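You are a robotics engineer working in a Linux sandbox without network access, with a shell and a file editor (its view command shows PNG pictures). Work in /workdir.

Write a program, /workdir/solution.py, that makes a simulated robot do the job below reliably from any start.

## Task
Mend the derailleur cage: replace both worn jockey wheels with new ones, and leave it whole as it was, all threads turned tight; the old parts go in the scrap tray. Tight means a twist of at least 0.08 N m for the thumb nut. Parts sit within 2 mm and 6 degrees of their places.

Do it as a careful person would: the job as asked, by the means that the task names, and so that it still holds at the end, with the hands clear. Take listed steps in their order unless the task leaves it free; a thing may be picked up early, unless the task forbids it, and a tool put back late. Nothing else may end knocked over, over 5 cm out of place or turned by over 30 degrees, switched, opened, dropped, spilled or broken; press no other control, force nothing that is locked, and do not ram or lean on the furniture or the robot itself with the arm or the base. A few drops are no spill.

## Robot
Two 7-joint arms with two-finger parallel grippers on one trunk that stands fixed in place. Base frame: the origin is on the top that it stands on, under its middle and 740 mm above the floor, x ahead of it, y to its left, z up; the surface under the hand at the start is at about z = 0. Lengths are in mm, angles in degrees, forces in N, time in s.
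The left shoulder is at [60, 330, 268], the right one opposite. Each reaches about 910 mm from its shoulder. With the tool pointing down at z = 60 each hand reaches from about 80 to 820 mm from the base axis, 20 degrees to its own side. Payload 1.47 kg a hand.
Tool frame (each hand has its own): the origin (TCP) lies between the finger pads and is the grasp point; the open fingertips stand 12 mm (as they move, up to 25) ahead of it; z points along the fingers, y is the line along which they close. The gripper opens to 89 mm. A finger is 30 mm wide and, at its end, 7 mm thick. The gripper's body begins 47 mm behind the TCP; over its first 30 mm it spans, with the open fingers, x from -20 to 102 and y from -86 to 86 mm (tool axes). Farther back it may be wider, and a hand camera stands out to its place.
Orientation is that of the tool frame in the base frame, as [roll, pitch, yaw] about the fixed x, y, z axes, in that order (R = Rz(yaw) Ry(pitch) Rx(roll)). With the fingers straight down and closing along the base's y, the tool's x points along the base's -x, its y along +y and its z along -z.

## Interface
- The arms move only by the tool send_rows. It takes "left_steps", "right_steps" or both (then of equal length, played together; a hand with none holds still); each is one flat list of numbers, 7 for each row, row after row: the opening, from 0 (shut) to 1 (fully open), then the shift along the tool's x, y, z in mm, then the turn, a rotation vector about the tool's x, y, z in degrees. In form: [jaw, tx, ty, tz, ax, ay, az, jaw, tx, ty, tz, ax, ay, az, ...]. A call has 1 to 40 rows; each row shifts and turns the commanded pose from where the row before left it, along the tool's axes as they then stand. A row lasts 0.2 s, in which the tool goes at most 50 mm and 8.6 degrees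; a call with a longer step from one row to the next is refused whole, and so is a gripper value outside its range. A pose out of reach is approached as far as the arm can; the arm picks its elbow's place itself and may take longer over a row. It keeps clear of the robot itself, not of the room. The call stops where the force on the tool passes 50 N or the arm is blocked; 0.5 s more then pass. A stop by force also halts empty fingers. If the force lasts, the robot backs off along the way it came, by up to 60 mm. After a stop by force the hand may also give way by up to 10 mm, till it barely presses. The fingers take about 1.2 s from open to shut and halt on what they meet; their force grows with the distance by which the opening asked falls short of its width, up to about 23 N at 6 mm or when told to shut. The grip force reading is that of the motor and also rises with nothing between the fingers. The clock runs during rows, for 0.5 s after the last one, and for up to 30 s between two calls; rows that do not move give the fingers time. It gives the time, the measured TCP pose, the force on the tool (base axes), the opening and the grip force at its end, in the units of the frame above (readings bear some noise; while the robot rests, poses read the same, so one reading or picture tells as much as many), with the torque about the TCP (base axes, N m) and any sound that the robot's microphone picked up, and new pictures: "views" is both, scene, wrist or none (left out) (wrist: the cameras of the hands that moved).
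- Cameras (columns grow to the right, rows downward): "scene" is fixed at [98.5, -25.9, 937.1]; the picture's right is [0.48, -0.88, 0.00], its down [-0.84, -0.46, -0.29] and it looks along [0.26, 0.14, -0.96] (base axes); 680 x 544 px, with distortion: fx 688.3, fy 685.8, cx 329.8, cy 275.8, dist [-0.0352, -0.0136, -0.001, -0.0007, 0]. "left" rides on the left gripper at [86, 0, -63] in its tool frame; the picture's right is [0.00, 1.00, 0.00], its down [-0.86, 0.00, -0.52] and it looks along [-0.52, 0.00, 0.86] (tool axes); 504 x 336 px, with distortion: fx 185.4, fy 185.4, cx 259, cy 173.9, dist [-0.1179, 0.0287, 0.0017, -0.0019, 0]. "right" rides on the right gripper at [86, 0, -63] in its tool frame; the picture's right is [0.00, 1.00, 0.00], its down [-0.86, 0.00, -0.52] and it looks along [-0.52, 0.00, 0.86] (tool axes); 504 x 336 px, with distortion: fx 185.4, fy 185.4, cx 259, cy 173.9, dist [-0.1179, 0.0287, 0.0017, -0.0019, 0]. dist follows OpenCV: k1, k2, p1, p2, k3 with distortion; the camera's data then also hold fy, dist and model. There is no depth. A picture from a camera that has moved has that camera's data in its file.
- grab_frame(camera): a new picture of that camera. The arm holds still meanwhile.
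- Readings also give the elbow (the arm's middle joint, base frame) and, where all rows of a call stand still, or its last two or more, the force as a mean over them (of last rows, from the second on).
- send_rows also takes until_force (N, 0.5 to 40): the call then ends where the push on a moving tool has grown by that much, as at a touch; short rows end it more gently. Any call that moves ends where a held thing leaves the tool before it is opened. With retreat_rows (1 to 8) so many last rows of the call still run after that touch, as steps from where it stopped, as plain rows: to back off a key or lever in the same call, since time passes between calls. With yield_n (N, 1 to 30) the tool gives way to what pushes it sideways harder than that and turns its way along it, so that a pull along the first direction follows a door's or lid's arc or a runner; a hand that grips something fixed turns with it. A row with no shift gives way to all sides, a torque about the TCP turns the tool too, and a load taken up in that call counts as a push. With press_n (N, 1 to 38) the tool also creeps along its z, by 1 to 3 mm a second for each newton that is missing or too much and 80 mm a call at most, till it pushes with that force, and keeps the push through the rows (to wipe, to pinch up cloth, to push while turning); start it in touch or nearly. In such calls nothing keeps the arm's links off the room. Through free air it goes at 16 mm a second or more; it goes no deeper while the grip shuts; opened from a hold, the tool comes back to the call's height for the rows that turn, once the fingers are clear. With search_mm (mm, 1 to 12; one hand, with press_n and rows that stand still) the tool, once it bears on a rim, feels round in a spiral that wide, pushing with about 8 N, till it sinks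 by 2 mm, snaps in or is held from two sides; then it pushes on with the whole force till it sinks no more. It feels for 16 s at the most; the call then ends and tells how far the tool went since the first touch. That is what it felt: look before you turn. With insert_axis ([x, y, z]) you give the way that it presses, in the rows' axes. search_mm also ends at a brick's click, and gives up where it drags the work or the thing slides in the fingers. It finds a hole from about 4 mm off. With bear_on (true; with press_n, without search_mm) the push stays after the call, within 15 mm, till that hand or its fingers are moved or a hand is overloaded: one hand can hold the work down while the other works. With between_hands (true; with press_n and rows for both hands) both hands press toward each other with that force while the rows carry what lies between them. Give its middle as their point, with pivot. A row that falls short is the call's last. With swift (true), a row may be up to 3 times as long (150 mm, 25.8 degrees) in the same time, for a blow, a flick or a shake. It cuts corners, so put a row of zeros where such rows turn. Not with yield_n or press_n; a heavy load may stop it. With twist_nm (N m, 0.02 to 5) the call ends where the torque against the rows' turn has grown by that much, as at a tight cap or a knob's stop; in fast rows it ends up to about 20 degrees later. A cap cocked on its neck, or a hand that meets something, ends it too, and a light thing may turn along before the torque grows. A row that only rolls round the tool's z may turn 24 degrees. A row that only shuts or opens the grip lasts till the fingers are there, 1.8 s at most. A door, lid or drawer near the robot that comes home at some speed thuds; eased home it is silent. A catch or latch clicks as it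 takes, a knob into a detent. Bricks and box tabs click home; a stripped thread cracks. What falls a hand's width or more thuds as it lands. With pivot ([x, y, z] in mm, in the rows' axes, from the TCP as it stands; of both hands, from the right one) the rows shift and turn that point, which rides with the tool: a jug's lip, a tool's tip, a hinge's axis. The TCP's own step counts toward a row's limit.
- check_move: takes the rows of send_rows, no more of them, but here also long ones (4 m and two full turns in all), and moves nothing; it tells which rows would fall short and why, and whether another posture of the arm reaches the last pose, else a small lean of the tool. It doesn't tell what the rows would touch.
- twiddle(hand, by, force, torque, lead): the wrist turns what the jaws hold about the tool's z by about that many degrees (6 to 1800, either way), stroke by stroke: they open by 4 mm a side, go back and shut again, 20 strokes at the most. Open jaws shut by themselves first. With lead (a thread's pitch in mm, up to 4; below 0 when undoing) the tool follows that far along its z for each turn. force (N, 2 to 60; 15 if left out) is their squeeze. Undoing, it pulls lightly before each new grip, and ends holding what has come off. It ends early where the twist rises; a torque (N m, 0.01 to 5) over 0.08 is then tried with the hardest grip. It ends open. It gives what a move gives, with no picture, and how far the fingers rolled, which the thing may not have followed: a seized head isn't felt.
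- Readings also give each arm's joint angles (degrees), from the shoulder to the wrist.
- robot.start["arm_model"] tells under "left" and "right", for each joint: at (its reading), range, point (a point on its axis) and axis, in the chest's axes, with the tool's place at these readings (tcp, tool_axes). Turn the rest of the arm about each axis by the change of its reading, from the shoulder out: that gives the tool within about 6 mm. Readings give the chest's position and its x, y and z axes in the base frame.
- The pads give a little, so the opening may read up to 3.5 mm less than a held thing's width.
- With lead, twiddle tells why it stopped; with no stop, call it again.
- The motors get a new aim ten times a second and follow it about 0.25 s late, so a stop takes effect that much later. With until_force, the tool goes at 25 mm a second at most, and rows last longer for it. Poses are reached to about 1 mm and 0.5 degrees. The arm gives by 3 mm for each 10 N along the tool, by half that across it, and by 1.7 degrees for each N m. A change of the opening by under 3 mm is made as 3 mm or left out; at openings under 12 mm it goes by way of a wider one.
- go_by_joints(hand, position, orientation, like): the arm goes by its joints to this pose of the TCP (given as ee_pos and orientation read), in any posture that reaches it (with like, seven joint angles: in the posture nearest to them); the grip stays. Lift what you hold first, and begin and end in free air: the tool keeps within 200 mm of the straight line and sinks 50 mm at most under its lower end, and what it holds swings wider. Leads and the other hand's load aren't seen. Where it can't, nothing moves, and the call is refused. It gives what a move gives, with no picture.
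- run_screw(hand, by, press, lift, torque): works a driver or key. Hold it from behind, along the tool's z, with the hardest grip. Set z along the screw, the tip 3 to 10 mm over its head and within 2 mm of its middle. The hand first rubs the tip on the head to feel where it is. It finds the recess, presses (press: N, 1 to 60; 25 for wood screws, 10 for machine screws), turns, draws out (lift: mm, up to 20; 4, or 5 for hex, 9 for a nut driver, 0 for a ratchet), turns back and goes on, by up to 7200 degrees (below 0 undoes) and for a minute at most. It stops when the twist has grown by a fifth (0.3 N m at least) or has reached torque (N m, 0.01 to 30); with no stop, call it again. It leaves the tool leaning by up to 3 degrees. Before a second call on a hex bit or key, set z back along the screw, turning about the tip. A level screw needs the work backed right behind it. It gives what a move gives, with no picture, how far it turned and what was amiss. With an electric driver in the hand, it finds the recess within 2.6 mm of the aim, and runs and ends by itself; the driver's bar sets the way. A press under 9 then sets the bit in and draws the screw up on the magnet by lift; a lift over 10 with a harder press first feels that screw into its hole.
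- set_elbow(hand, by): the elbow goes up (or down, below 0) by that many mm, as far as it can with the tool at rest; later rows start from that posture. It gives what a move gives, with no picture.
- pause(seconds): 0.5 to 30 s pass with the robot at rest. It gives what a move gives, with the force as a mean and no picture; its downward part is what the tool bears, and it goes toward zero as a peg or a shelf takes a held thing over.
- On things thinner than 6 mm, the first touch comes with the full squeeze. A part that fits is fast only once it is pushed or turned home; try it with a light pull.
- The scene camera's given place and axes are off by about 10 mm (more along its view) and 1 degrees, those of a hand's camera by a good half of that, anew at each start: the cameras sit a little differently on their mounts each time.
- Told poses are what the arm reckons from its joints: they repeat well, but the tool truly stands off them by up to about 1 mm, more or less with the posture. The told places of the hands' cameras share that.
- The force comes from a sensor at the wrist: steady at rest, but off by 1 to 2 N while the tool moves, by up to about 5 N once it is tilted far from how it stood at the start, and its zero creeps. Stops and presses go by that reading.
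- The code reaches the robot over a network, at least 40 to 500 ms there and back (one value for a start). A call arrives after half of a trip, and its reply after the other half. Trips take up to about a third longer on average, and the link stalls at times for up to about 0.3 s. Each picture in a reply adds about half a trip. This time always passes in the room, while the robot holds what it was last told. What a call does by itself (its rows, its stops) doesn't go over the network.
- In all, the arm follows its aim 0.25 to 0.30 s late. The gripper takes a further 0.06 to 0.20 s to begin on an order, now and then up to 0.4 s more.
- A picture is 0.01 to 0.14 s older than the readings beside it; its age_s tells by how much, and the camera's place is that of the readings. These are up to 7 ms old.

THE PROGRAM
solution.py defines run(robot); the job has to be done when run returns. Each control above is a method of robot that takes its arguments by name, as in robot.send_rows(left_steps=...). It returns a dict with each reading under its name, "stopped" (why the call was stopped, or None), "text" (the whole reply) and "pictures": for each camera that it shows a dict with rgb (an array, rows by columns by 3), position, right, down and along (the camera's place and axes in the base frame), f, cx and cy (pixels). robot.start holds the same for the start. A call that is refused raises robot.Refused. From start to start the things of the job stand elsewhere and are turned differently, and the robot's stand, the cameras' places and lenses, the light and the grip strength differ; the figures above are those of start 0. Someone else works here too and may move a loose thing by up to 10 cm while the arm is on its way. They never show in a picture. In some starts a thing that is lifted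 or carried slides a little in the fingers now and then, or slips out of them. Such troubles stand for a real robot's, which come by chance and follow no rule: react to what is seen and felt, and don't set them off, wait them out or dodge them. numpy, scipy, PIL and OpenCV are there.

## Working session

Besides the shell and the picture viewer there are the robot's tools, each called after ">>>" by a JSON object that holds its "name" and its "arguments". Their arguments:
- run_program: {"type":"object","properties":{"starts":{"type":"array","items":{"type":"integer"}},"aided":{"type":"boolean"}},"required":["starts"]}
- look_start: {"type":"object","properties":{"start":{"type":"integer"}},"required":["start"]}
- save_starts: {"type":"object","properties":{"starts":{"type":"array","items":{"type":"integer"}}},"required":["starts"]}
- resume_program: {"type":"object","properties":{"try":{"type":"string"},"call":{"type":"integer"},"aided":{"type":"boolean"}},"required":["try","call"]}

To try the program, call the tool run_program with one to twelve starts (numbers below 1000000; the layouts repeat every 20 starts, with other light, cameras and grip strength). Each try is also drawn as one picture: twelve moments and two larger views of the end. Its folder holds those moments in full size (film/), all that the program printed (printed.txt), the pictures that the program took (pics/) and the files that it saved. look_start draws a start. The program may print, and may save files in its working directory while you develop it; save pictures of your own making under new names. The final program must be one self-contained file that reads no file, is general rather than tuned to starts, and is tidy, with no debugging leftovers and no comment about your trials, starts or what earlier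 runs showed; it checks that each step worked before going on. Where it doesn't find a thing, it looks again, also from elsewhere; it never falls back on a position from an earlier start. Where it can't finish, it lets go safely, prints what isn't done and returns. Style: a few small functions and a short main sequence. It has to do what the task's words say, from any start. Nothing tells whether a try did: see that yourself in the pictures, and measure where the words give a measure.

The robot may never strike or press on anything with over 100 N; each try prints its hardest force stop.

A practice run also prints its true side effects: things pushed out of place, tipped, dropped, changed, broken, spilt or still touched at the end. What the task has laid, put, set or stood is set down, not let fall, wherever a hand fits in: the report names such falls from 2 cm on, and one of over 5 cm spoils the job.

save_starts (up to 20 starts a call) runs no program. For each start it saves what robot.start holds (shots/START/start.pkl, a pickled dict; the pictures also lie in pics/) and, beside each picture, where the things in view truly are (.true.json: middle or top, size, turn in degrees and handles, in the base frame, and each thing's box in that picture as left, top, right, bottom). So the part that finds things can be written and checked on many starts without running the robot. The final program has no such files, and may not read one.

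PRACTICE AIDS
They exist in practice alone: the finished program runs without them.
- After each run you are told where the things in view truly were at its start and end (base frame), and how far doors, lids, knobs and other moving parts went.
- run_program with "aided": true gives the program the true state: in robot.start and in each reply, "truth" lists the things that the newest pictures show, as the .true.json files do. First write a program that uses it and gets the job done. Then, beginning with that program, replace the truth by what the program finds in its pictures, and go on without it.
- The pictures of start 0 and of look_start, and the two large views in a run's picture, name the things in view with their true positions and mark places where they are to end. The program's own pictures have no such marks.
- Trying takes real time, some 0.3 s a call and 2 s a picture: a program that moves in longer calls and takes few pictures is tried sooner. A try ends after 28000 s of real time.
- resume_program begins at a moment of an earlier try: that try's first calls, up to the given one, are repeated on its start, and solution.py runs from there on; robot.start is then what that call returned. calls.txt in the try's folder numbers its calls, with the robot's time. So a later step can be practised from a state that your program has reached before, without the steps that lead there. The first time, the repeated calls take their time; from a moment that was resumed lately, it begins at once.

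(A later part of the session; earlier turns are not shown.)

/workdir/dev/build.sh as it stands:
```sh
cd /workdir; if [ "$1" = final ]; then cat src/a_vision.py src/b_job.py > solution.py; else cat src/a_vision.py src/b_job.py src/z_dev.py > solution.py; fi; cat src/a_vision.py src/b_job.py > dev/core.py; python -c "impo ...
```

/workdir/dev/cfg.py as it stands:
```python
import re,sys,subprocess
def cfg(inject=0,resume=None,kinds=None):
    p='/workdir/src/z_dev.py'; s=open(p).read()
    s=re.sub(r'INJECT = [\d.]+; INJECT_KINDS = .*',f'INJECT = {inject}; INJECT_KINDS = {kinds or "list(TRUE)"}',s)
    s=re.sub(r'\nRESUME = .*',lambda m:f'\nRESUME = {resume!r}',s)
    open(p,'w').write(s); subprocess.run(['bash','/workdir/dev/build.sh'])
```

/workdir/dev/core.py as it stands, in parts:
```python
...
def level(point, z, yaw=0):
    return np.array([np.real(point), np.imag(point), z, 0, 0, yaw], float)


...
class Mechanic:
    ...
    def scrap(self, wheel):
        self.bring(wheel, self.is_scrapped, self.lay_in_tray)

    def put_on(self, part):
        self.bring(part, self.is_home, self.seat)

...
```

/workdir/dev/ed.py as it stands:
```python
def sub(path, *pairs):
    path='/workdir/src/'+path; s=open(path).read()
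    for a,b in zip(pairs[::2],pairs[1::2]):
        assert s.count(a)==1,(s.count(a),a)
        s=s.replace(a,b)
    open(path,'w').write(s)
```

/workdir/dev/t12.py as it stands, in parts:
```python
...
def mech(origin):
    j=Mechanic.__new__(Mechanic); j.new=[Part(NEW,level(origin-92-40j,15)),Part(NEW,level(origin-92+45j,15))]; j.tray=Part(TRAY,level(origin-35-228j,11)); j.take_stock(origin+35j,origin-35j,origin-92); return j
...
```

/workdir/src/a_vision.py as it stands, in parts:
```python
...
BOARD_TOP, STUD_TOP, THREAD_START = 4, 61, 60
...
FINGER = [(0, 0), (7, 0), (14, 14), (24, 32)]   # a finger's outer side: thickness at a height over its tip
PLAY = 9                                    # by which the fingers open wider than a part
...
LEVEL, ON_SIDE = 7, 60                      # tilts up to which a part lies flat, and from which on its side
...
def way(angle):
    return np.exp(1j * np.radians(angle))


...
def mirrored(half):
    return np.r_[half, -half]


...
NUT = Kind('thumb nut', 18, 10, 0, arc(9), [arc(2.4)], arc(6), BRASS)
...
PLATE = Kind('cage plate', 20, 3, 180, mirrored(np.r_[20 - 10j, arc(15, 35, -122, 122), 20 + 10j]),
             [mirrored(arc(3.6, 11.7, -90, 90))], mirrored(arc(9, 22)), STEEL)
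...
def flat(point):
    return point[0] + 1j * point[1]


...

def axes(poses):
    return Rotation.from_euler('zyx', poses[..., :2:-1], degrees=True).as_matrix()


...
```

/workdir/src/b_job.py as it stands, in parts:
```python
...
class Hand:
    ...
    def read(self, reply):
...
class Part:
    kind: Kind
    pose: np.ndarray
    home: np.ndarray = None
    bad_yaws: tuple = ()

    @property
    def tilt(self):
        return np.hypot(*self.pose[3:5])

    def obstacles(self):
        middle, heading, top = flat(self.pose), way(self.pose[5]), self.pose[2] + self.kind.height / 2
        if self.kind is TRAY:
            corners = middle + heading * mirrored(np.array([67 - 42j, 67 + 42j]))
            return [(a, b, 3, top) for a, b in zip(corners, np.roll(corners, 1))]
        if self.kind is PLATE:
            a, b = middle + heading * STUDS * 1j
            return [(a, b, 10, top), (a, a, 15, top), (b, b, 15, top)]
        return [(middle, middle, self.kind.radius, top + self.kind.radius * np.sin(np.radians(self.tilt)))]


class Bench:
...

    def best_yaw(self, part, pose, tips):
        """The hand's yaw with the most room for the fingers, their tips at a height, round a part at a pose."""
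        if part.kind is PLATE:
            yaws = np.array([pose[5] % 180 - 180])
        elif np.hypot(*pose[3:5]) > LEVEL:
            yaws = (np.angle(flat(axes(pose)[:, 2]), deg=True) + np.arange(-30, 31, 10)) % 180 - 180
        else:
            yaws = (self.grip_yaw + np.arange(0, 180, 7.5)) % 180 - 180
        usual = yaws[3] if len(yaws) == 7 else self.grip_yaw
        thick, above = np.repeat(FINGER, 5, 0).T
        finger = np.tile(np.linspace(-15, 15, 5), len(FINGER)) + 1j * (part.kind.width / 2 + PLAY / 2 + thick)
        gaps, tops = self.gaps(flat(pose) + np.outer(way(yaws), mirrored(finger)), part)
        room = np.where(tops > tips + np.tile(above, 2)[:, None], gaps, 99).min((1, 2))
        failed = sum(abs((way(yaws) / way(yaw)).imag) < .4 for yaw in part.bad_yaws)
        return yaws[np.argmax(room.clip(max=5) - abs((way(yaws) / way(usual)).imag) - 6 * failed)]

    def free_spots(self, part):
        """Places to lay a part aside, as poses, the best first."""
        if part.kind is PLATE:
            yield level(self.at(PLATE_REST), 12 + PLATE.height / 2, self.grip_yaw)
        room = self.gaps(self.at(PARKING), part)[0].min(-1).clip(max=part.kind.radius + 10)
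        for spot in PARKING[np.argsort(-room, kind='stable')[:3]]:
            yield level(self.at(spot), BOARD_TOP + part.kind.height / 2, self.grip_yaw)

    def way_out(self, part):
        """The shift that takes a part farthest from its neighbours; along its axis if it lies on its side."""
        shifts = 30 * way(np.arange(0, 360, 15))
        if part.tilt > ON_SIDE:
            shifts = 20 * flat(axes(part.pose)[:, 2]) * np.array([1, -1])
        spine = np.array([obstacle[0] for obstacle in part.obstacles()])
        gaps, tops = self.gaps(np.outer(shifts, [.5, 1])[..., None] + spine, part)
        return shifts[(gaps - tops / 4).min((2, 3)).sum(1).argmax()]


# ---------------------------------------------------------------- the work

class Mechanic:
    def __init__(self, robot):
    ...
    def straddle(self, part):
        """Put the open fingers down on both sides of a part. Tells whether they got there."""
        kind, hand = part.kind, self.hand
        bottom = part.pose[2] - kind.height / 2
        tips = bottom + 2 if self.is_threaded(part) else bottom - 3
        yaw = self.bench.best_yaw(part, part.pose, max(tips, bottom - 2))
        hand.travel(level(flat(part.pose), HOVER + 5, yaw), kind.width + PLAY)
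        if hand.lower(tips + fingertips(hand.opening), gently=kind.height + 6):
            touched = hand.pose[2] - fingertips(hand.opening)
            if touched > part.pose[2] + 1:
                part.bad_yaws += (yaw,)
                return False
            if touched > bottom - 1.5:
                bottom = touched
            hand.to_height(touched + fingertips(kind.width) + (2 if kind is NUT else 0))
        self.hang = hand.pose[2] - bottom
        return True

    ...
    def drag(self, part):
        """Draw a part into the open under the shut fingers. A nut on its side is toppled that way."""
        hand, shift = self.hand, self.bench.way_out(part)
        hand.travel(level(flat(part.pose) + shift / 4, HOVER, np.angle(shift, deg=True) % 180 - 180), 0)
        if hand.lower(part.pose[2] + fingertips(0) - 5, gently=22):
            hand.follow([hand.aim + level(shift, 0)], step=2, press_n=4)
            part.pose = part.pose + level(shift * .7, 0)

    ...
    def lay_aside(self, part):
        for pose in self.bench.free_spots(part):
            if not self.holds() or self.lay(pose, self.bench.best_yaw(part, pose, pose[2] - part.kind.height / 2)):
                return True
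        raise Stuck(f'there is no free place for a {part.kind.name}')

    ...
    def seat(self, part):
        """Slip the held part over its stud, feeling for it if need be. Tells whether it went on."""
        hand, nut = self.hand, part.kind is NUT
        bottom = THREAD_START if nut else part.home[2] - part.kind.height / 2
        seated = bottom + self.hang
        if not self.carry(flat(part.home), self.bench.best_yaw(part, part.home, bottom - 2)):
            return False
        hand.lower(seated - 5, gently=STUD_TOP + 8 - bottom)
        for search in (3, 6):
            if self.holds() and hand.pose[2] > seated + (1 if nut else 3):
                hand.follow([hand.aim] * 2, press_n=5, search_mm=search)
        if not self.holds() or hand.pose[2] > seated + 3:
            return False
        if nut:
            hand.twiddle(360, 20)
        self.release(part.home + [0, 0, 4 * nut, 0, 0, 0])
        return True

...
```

View /tmp/m.png

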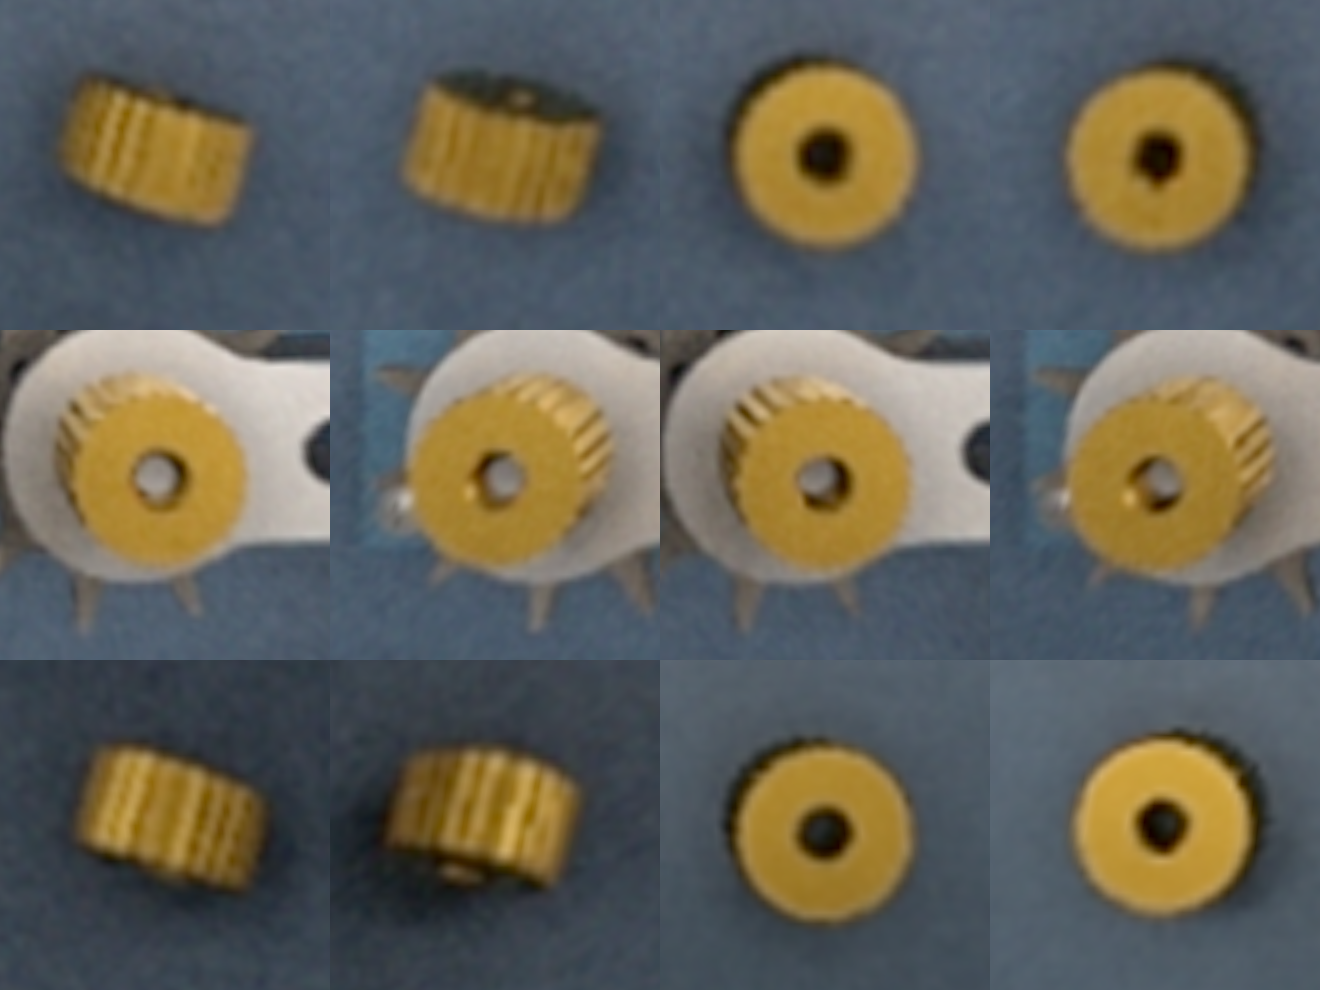

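```bash
cd /workdir/dev; python - <<'E'
from cfg import cfg
cfg(0,dict(mount=[3.7,-1.4,12.5,.1,.3,.5],origin=330.7+110.9j,do="""
job.nuts[0].pose=level(395+81j,9); job.nuts[1].pose=level(331+0j,9); job.plate.pose=level(368+93j,6,88)
for w,n in zip(job.worn,job.new): n.pose=n.home.copy(); w.pose=job.tray.pose.copy()
job.put_on(job.plate)"""))
E
```

```text
(no output)
```

>>> {"name": "resume_program", "arguments": {"try": "runs/015_start18", "call": 331, "aided": true}}

```text
start 18: the program ran to its end; ended at 1111 s after 83 calls; force stops 0; side effects: none; picture: runs/019_start18/film.png
truly, at the start (base frame, mm): new jockey wheel middle [238.0, 155.0, 15.0], turned -90.0 degrees; new jockey wheel middle [238.0, 70.0, 15.0], turned -90.0 degrees; cage plate middle [330.0, 110.0, 52.0], turned -90.0 degrees; thumb nut middle [330.0, 145.0, 59.0], turned -90.0 degrees; thumb nut middle [330.0, 75.0, 59.0], turned -90.0 degrees; worn jockey wheel middle [330.0, 145.0, 44.0], turned -90.0 degrees; worn jockey wheel middle [330.0, 75.0, 44.0], turned -90.0 degrees; scrap tray top [295.0, -118.0, 3.0], turned -90.0 degrees; scrap tray middle [295.0, -118.0, 11.0], turned -90.0 degrees; leaflet middle [621.0, 88.0, 133.0], turned -94.0 degrees; side lens middle [310.0, -235.0, 15.0], turned -90.0 degrees; lamp lens middle [405.0, -275.0, 15.0], turned -90.0 degrees; side lens middle [310.0, -285.0, 15.0], turned -90.0 degrees; circuit board middle [222.0, -282.0, 18.0], turned -90.0 degrees
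truly, at the end (base frame, mm): bearing shield middle [330.0, 145.0, 49.0], turned -99.0 degrees; new jockey wheel middle [330.0, 145.0, 44.0], turned -90.0 degrees; bearing shield middle [330.0, 75.0, 49.0], turned -91.0 degrees; new jockey wheel middle [330.0, 75.0, 44.0], turned -84.0 degrees; cage plate middle [379.0, 80.0, 6.0], turned -90.0 degrees; thumb nut middle [331.0, 0.0, 9.0], turned -121.0 degrees; thumb nut middle [398.0, 81.0, 9.0], turned -161.0 degrees; worn jockey wheel middle [325.0, -118.0, 7.0], turned -1.0 degrees; worn jockey wheel middle [265.0, -117.0, 7.0], turned 0.0 degrees; scrap tray top [295.0, -117.0, 3.0], turned -90.0 degrees; leaflet middle [621.0, 88.0, 133.0], turned -94.0 degrees; scrap tray middle [295.0, -117.0, 11.0], turned -90.0 degrees; sixteen-tooth cog middle [168.0, 510.0, 21.0], turned -90.0 degrees; leaflet middle [398.0, 700.0, 133.0], turned -90.0 degrees; seventeen-tooth cog middle [235.0, 612.0, 21.0], turned -90.0 degrees; side lens middle [310.0, -235.0, 15.0], turned -90.0 degrees
8   pick cage plate False hang 0.0 w 28.9
13   DRAG cage plate [367.7  93.2   8.6   1.   19.   87.7] (15-26j)
24   pick cage plate False hang 0.0 w 28.9
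29   DRAG cage plate [376.7  83.1   5.4  -0.   -0.   90.1] (-0-30j)
40   pick cage plate False hang 0.0 w 28.9
46   DRAG cage plate [378.3  63.7   4.8   0.    0.   90.1] (-8+29j)
57   pick cage plate False hang 0.0 w 28.9
62   DRAG cage plate [376.2  81.7   4.7  -0.    0.   89.9] (-0-30j)
73   pick cage plate False hang 0.0 w 29.2
78   DRAG cage plate [378.2  63.2   4.9  -0.    0.   90. ] 30j
Traceback (most recent call last):
  File "solution.py", line 678, in put_on
    self.bring(part, self.is_home, self.seat)
    ~~~~~~~~~~^^^^^^^^^^^^^^^^^^^^^^^^^^^^^^^
  File "solution.py", line 769, in g
    r = f(self, *a)
  File "solution.py", line 669, in bring
    raise Stuck(f'a {part.kind.name} could not be put in place')
<run_path>.Stuck: a cage plate could not be put in place
clock 1111 cpu 41 calls 83
```

```bash
cd /workdir; grep -v "send  " $(ls -d runs/* | tail -1)/moves.txt | cut -c1-160 | head -50; cd dev; python - <<'E'
from cfg import cfg
cfg(0,dict(mount=[-4.2,-6.7,-1.7,-.3,.3,.6],origin=330.8+161.5j,do="""
job.nuts[0].pose=level(395+131j,9); job.nuts[1].pose=level(331+50j,9); job.plate.pose=level(441+71j,13.5,90)
job.shields[0].pose=level(371+36j,6); job.shields[1].pose=level(276+245j,6)
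job.worn[0].pose=level(265-66j,7); job.worn[1].pose=level(269+169j,7)
job.scrap(job.worn[1])"""))
E
```

```text
BRING cage plate g
    2 go_b  [422.8  54.5 149.8] yaw -0.1 F [ 0.  -0.3 -0.3] w 88.8 J3 0.0 t 925.4 
  measure cage plate guess [368.  93.   6.] -> 0.84 [367.4  93.1   7.9   0.5  18.5  87.8] true ([367.0, 92.0, 9.0], -92.0, 13)
    8 send {'until_force': 5} [368.1  93.1  71.1] yaw -91.8 F [-0.5 -0.7  1.3] w 28.9 J3 -12.9 t 936.4 ["stopped in row 9 (right hand): the force on the tool ch
  pick cage plate False hang 0.0 w 28.9
  measure cage plate guess [367.4  93.1   7.9] -> 0.92 [367.7  93.2   8.6   1.   19.   87.7] true ([367.0, 92.0, 9.0], -92.0, 13)
  DRAG cage plate [367.7  93.2   8.6   1.   19.   87.7] (15-26j)
    15 send {'until_force': 5} [371.2  86.8  51.1] yaw -59.8 F [-0.1 -0.3 -0.2] w 0.0 J3 -8.3 t 950.2 
    16 send {'until_force': 3} [372.3  87.7  36.7] yaw -59.9 F [ 0.3 -0.3  0.7] w 0.0 J3 -7.8 t 953.4 ["stopped in row 13 (right hand): the force on the tool ch
  measure cage plate guess [378.2  75.    8.6] -> 1.00 [376.7  82.9   5.    0.   -0.   90. ] true ([376.0, 82.0, 6.0], -90.0, 0)
    24 send {'until_force': 5} [377.3  83.8  61.1] yaw -90.1 F [ 0.  -0.1  1.6] w 28.9 J3 -12.4 t 971.4 ["stopped in row 12 (right hand): the force on the tool 
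  pick cage plate False hang 0.0 w 28.9
  measure cage plate guess [376.7  82.9   5. ] -> 1.04 [376.7  83.1   5.4  -0.   -0.   90.1] true ([376.0, 82.0, 6.0], -90.0, 0)
  DRAG cage plate [376.7  83.1   5.4  -0.   -0.   90.1] (-0-30j)
    31 send {'until_force': 5} [376.2  76.2  48.4] yaw -90.0 F [ 0.1 -0.4 -0.2] w 0.0 J3 -13.4 t 986.5 
    32 send {'until_force': 3} [377.   76.1  31.6] yaw -90.0 F [ 0.  -0.5  0. ] w 0.0 J3 -12.7 t 990.0 ["stopped in row 14 (right hand): the force on the tool c
  measure cage plate guess [376.7  62.1   5.4] -> 1.04 [378.   63.4   5.1   0.    0.   90.1] true ([377.0, 63.0, 6.0], -90.0, 0)
    40 send {'until_force': 5} [378.7  63.7  60.8] yaw -90.1 F [ 0.7 -0.4  1.1] w 28.9 J3 -15.9 t 1010.4 ["stopped in row 12 (right hand): the force on the tool
  pick cage plate False hang 0.0 w 28.9
    42 go_b  [377.9  63.7 149.7] yaw 0.1 F [-0.2 -0.4 -0.4] w 28.9 J3 -0.2 t 1014.2 
  measure cage plate guess [378.   63.4   5.1] -> 1.09 [378.3  63.7   4.8   0.    0.   90.1] true ([377.0, 63.0, 6.0], -90.0, 0)
  DRAG cage plate [378.3  63.7   4.8   0.    0.   90.1] (-8+29j)
    48 send {'until_force': 5} [376.4  70.8  46.9] yaw -74.9 F [-0.2 -0.3 -0.5] w 0.0 J3 -9.7 t 1026.6 
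    49 send {'until_force': 3} [377.   70.6  31.7] yaw -74.9 F [-0.3 -0.2  0.2] w 0.0 J3 -9.1 t 1029.9 ["stopped in row 13 (right hand): the force on the tool c
  measure cage plate guess [372.9  83.9   4.8] -> 1.05 [375.6  82.    4.    0.    0.   90.1] true ([375.0, 81.0, 6.0], -90.0, 0)
    57 send {'until_force': 5} [375.7  82.5  67.7] yaw -89.7 F [ 1.6  0.5 -0.3] w 28.9 J3 -11.1 t 1048.8 ["stopped in row 10 (right hand): the force on the tool
  pick cage plate False hang 0.0 w 28.9
  measure cage plate guess [375.6  82.    4. ] -> 1.09 [376.2  81.7   4.7  -0.    0.   89.9] true ([375.0, 81.0, 6.0], -90.0, 0)
  DRAG cage plate [376.2  81.7   4.7  -0.    0.   89.9] (-0-30j)
    64 send {'until_force': 5} [376.3  74.   47.3] yaw -90.0 F [-0.5 -0.2 -0.3] w 0.0 J3 -12.8 t 1064.0 
    65 send {'until_force': 3} [376.9  74.1  31.9] yaw -90.0 F [-0.7 -0.3 -0.2] w 0.0 J3 -12.1 t 1067.2 ["stopped in row 13 (right hand): the force on the tool 
  measure cage plate guess [376.2  60.7   4.7] -> 0.98 [378.1  63.2   5.3  -0.   -0.   90. ] true ([378.0, 62.0, 6.0], -90.0, 0)
    73 send {'until_force': 5} [378.3  64.   60.8] yaw -89.8 F [-0.8 -0.5  1.5] w 29.2 J3 -13.5 t 1086.6 ["stopped in row 11 (right hand): the force on the tool
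  pick cage plate False hang 0.0 w 29.2
  measure cage plate guess [378.1  63.2   5.3] -> 1.01 [378.2  63.2   4.9  -0.    0.   90. ] true ([378.0, 62.0, 6.0], -90.0, 0)
  DRAG cage plate [378.2  63.2   4.9  -0.    0.   90. ] 30j
    80 send {'until_force': 5} [378.1  71.2  46.9] yaw -90.0 F [-0.1 -0.3 -0.3] w 0.0 J3 -15.4 t 1102.0 
    81 send {'until_force': 3} [378.7  71.   31.8] yaw -90.1 F [-0.4 -0.2  0.2] w 0.0 J3 -14.6 t 1105.0 ["stopped in row 12 (right hand): the force on the tool 
offset [array([0., 0., 0.])]
```

>>> {"name": "resume_program", "arguments": {"try": "runs/015_start22", "call": 215, "aided": true}}

```text
start 22: the program ran to its end; ended at 1121 s after 54 calls; force stops 0; side effects: none; picture: runs/020_start22/film.png
truly, at the start (base frame, mm): new jockey wheel middle [238.0, 205.0, 15.0], turned -90.0 degrees; new jockey wheel middle [238.0, 120.0, 15.0], turned -90.0 degrees; cage plate middle [330.0, 160.0, 52.0], turned -90.0 degrees; thumb nut middle [330.0, 195.0, 59.0], turned -90.0 degrees; thumb nut middle [330.0, 125.0, 59.0], turned -90.0 degrees; worn jockey wheel middle [330.0, 195.0, 44.0], turned -90.0 degrees; worn jockey wheel middle [330.0, 125.0, 44.0], turned -90.0 degrees; scrap tray top [295.0, -68.0, 3.0], turned -90.0 degrees; leaflet middle [625.0, 140.0, 133.0], turned -92.0 degrees; scrap tray middle [295.0, -68.0, 11.0], turned -90.0 degrees; lamp lens middle [405.0, -225.0, 15.0], turned -90.0 degrees; side lens middle [310.0, -185.0, 15.0], turned -90.0 degrees; side lens middle [310.0, -235.0, 15.0], turned -90.0 degrees; sixteen-tooth cog middle [168.0, 560.0, 21.0], turned -90.0 degrees; leaflet middle [589.0, -360.0, 133.0], turned -90.0 degrees
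truly, at the end (base frame, mm): bearing shield middle [330.0, 195.0, 39.0], turned -91.0 degrees; bearing shield middle [275.0, 246.0, 6.0], turned -27.0 degrees; new jockey wheel middle [238.0, 201.0, 17.0], turned -89.0 degrees; bearing shield middle [330.0, 125.0, 39.0], turned -90.0 degrees; bearing shield middle [370.0, 41.0, 6.0], turned -3.0 degrees; new jockey wheel middle [234.0, 118.0, 17.0], turned -88.0 degrees; cage plate middle [440.0, 71.0, 14.0], turned -90.0 degrees; thumb nut middle [330.0, 50.0, 9.0], turned 22.0 degrees; thumb nut middle [392.0, 135.0, 9.0], turned -145.0 degrees; worn jockey wheel middle [325.0, -67.0, 7.0], turned -85.0 degrees; worn jockey wheel middle [263.0, -68.0, 7.0], turned 1.0 degrees; scrap tray top [295.0, -67.0, 3.0], turned -90.0 degrees; scrap tray middle [295.0, -67.0, 11.0], turned -90.0 degrees; side lens middle [310.0, -185.0, 15.0], turned -90.0 degrees; lamp lens middle [405.0, -225.0, 15.0], turned -90.0 degrees; side lens middle [310.0, -235.0, 15.0], turned -90.0 degrees
11   pick worn wheel False hang 0.0 w 57.6
20   DRAG worn wheel [270.2 168.9   7.   -0.    0.   17. ] (8-29j)
clock 1121 cpu 23 calls 54
```

```bash
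cd /workdir; grep -v "send  \|tray" $(ls -d runs/* | tail -1)/moves.txt | cut -c1-160 | head -50
```

```text
  measure worn wheel guess [269. 169.   7.] -> 0.93 [269.5 169.6   6.9  -0.    0.   17.2] true ([269.0, 168.0, 7.0], 99.0, 0)
    10 send {'until_force': 5} [269.2 169.7  33.8] yaw -89.6 F [0.  0.2 0.7] w 57.6 J3 4.9 t 1033.9 
    11 send {'until_force': 3} [269.1 169.9  30.7] yaw -89.6 F [0.  0.  0.6] w 57.6 J3 4.9 t 1035.4 ["stopped in row 4 (right hand): the force on the tool chang
  pick worn wheel False hang 0.0 w 57.6
  measure worn wheel guess [269.5 169.6   6.9] -> 0.93 [270.2 168.9   7.   -0.    0.   17. ] true ([270.0, 168.0, 7.0], 99.0, 0)
  DRAG worn wheel [270.2 168.9   7.   -0.    0.   17. ] (8-29j)
    22 send {'until_force': 5} [272.1 161.6  49.5] yaw -74.7 F [-0.1  0.   0.3] w 0.0 J3 15.6 t 1057.0 
    23 send {'until_force': 3} [272.1 162.4  34.3] yaw -74.8 F [-0.3 -0.1  0.5] w 0.0 J3 15.1 t 1060.3 ["stopped in row 13 (right hand): the force on the tool c
    26 go_b  [279.7 131.7 147.1] yaw 0.2 F [-0.1  0.2  0.1] w 0.0 J3 6.6 t 1067.8 
  measure worn wheel guess [275.6 148.7   7. ] -> 0.88 [275.8 142.1   7.6   0.    0.   21.8] true ([276.0, 141.0, 7.0], 104.0, 0)
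    36 send {'until_force': 5} [275.6 141.9  35.5] yaw -172.4 F [0.2 0.4 0.2] w 57.9 J3 0.1 t 1089.2 
    37 send {'until_force': 3} [275.4 142.1  25.7] yaw -172.4 F [-0.1 -0.4  1. ] w 57.9 J3 0.2 t 1091.7 ["stopped in row 9 (right hand): the force on the tool c
  pick worn wheel True hang 23.0 w 48.9
    42 send {'until_force': 5} [324.9 -66.4  34. ] yaw -0.1 F [-0.2  0.2 -0.1] w 48.9 J3 12.3 t 1102.7 
    43 send {'until_force': 3} [325.  -66.6  27.2] yaw -0.1 F [-0.2 -0.1  0.7] w 48.9 J3 12.2 t 1104.9 ["stopped in row 8 (right hand): the force on the tool ch
  lay [325.1 -66.9   6. ] True
  measure worn wheel guess [325.1 -66.9   6. ] -> 0.83 [324.8 -65.4   7.6  -0.    0.   30. ] true ([325.0, -67.0, 7.0], -85.0, 0)
offset [array([0., 0., 0.])]
```

```bash
cd /workdir/dev; python - <<'E'
from ed import sub
s=open('/workdir/src/b_job.py').read()
a=s.index("    def best_yaw"); b=s.index("    def free_spots")
c=s.index("    def way_out"); d=s.index("\n\n# ---------------------------------------------------------------- the work")
sub('b_job.py',s[a:b],'''    def best_grip(self, part, pose):
        """The hand's yaw with the most room for the fingers round a part at a pose, and that room."""
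        if part.kind is PLATE:
            yaws = pose[5:]
        elif tilt(pose) > LEVEL:
            yaws = np.angle(flat(axes(pose)[:, 2]), deg=True) + np.array([0, -15, 15, -30, 30])
        else:
            yaws = self.grip_yaw + np.arange(0, 180, 7.5)
        thick, above = np.repeat(FINGER, 5, 0).T
        finger = np.tile(np.linspace(-15, 15, 5), len(FINGER)) + 1j * (part.kind.width / 2 + PLAY / 2 + thick)
        gaps, tops = self.gaps(flat(pose) + np.outer(way(yaws), mirrored(finger)), part)
        tips = pose[2] - part.kind.height / 2 + (2 if part.kind is NUT else -2)
        room = np.where(tops > tips + np.tile(above, 2)[:, None], gaps, 5).min((1, 2)).clip(max=5)
        room -= abs(way(yaws - yaws[0]).imag) + 6 * sum(abs(way(yaws - yaw).imag) < .4 for yaw in part.bad_yaws)
        return yaws[room.argmax()] % 180 - 180, room.max()

''',s[c:d],'''    def way_out(self, part):
        """A clear way to shift a part to where the fingers have room; along its axis if it lies on its side."""
        def worth(shift):
            spine, _, radius, _ = np.array(part.obstacles()).T
            gaps, _ = self.gaps(shift * np.linspace(.4, 1, 3)[:, None] + spine, part)
            pose = level(flat(part.pose) + shift, BOARD_TOP + part.kind.height / 2, part.pose[5])
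            return (gaps.min(-1) - radius.real).min(-1).clip(max=3).mean() + self.best_grip(part, pose)[1]

        if tilt(part.pose) > ON_SIDE:
            return max(20 * flat(axes(part.pose)[:, 2]) * np.array([1, -1]), key=worth)
        return max(np.outer([20, 35, 50], way(np.arange(0, 360, 15))).ravel(), key=worth)
''',
'''
    @property
    def tilt(self):
        return np.hypot(*self.pose[3:5])
''','',
"np.radians(self.tilt)","np.radians(tilt(self.pose))",
"yaw = self.bench.best_yaw(part, part.pose, max(tips, bottom - 2))","yaw, _ = self.bench.best_grip(part, part.pose)",
"self.bench.best_yaw(part, pose, pose[2] - part.kind.height / 2)","self.bench.best_grip(part, pose)[0]",
"self.bench.best_yaw(part, part.home, bottom - 2)","self.bench.best_grip(part, part.home)[0]",
"flat(part.pose) + shift / 4","flat(part.pose) + 7 * shift / abs(shift)",
"level(shift * .7, 0)","level(shift * .8, 0)")
s=open('/workdir/src/b_job.py').read().replace('part.tilt','tilt(part.pose)'); open('/workdir/src/b_job.py','w').write(s)
sub('a_vision.py',"def axes(poses):","def tilt(pose):\n    return np.hypot(*pose[3:5])\n\n\ndef axes(poses):")
from cfg import cfg
cfg(0,dict(mount=[3.7,-1.4,12.5,.1,.3,.5],origin=330.7+110.9j,do="""
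job.nuts[0].pose=level(395+81j,9); job.nuts[1].pose=level(331+0j,9); job.plate.pose=level(368+93j,6,88)
for w,n in zip(job.worn,job.new): n.pose=n.home.copy(); w.pose=job.tray.pose.copy()
job.put_on(job.plate)"""))
E
cat > t13.py <<'E'
from t12 import *
j=mech(0j)
for w,n in zip(j.worn,j.new): n.pose=n.home.copy(); w.pose=j.tray.pose.copy()
for nuts in ([65-30j,-110j],[60+92j,-58+92j]):
  for n,p in zip(j.nuts,nuts): n.pose=level(p,9)
  for p,y in [(37-18j,88),(-40+5j,95),(50-20j,135),(45-40j,90),(40-60j,20)]:
    j.plate.pose=level(p,6,y); out=[]
    for k in range(4):
        r=j.bench.best_grip(j.plate,j.plate.pose)[1]; out.append((complex(np.round(flat(j.plate.pose))),round(float(r))))
        if r>1: break
        j.plate.pose=j.plate.pose+level(j.bench.way_out(j.plate),0)
    print(out)
E
python t13.py
```

```text
[((37-18j), -20), ((62-43j), -1), ((97-43j), 0), ((97-78j), 5)]
[((-40+5j), -15), ((-74-4j), 5)]
[((50-20j), -12), ((75-45j), 2)]
[((45-40j), -17), ((65-40j), 2)]
[((40-60j), -12), ((65-103j), 5)]
[((37-18j), -20), ((62-61j), 2)]
[((-40+5j), -15), ((-74-4j), 5)]
[((50-20j), -12), ((85-20j), 5)]
[((45-40j), -17), ((62-70j), 5)]
[((40-60j), -12), ((27-108j), 5)]
```

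>>> {"name": "resume_program", "arguments": {"try": "runs/015_start18", "call": 331, "aided": true}}

```text
start 18: the program ran to its end; ended at 1218 s after 118 calls; force stops 0; side effects: none; picture: runs/021_start18/film.png
truly, at the start (base frame, mm): new jockey wheel middle [238.0, 155.0, 15.0], turned -90.0 degrees; new jockey wheel middle [238.0, 70.0, 15.0], turned -90.0 degrees; cage plate middle [330.0, 110.0, 52.0], turned -90.0 degrees; thumb nut middle [330.0, 145.0, 59.0], turned -90.0 degrees; thumb nut middle [330.0, 75.0, 59.0], turned -90.0 degrees; worn jockey wheel middle [330.0, 145.0, 44.0], turned -90.0 degrees; worn jockey wheel middle [330.0, 75.0, 44.0], turned -90.0 degrees; scrap tray top [295.0, -118.0, 3.0], turned -90.0 degrees; scrap tray middle [295.0, -118.0, 11.0], turned -90.0 degrees; leaflet middle [621.0, 88.0, 133.0], turned -94.0 degrees; side lens middle [310.0, -235.0, 15.0], turned -90.0 degrees; lamp lens middle [405.0, -275.0, 15.0], turned -90.0 degrees; side lens middle [310.0, -285.0, 15.0], turned -90.0 degrees; circuit board middle [222.0, -282.0, 18.0], turned -90.0 degrees
truly, at the end (base frame, mm): bearing shield middle [330.0, 145.0, 49.0], turned -99.0 degrees; new jockey wheel middle [330.0, 145.0, 44.0], turned -90.0 degrees; bearing shield middle [330.0, 75.0, 49.0], turned -90.0 degrees; new jockey wheel middle [330.0, 75.0, 44.0], turned -90.0 degrees; cage plate middle [330.0, 110.0, 52.0], turned -90.0 degrees; thumb nut middle [331.0, 0.0, 9.0], turned -121.0 degrees; thumb nut middle [431.0, 71.0, 9.0], turned -131.0 degrees; worn jockey wheel middle [325.0, -118.0, 7.0], turned -1.0 degrees; worn jockey wheel middle [265.0, -117.0, 7.0], turned 0.0 degrees; scrap tray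 top [295.0, -117.0, 3.0], turned -90.0 degrees; leaflet middle [621.0, 88.0, 133.0], turned -94.0 degrees; scrap tray middle [295.0, -117.0, 11.0], turned -90.0 degrees; sixteen-tooth cog middle [168.0, 510.0, 21.0], turned -90.0 degrees; leaflet middle [398.0, 700.0, 133.0], turned -90.0 degrees; seventeen-tooth cog middle [235.0, 612.0, 21.0], turned -90.0 degrees; lockring middle [242.0, 700.0, 14.0], turned -90.0 degrees
8   pick cage plate False hang 0.0 w 28.5
13   DRAG cage plate [367.4  93.5   9.1   0.7  19.4  87.7] (30-18j)
36   pick cage plate False hang 0.0 w 28.9
42   DRAG cage plate [369.8  92.2   7.8   0.6  18.1  90. ] (25-25j)
57   pick cage plate False hang 0.0 w 28.9
63   DRAG cage plate [371.2  90.5   8.4   0.5  17.4  90. ] (25-25j)
74   pick cage plate False hang 0.0 w 28.9
79   DRAG cage plate [386.5  78.    5.2  -0.    0.   91.1] (43-25j)
clock 1218 cpu 113 calls 118
```

```bash
cd /workdir/dev; python - <<'E'
from cfg import cfg
cfg(.3)
E
```

```text
(no output)
```

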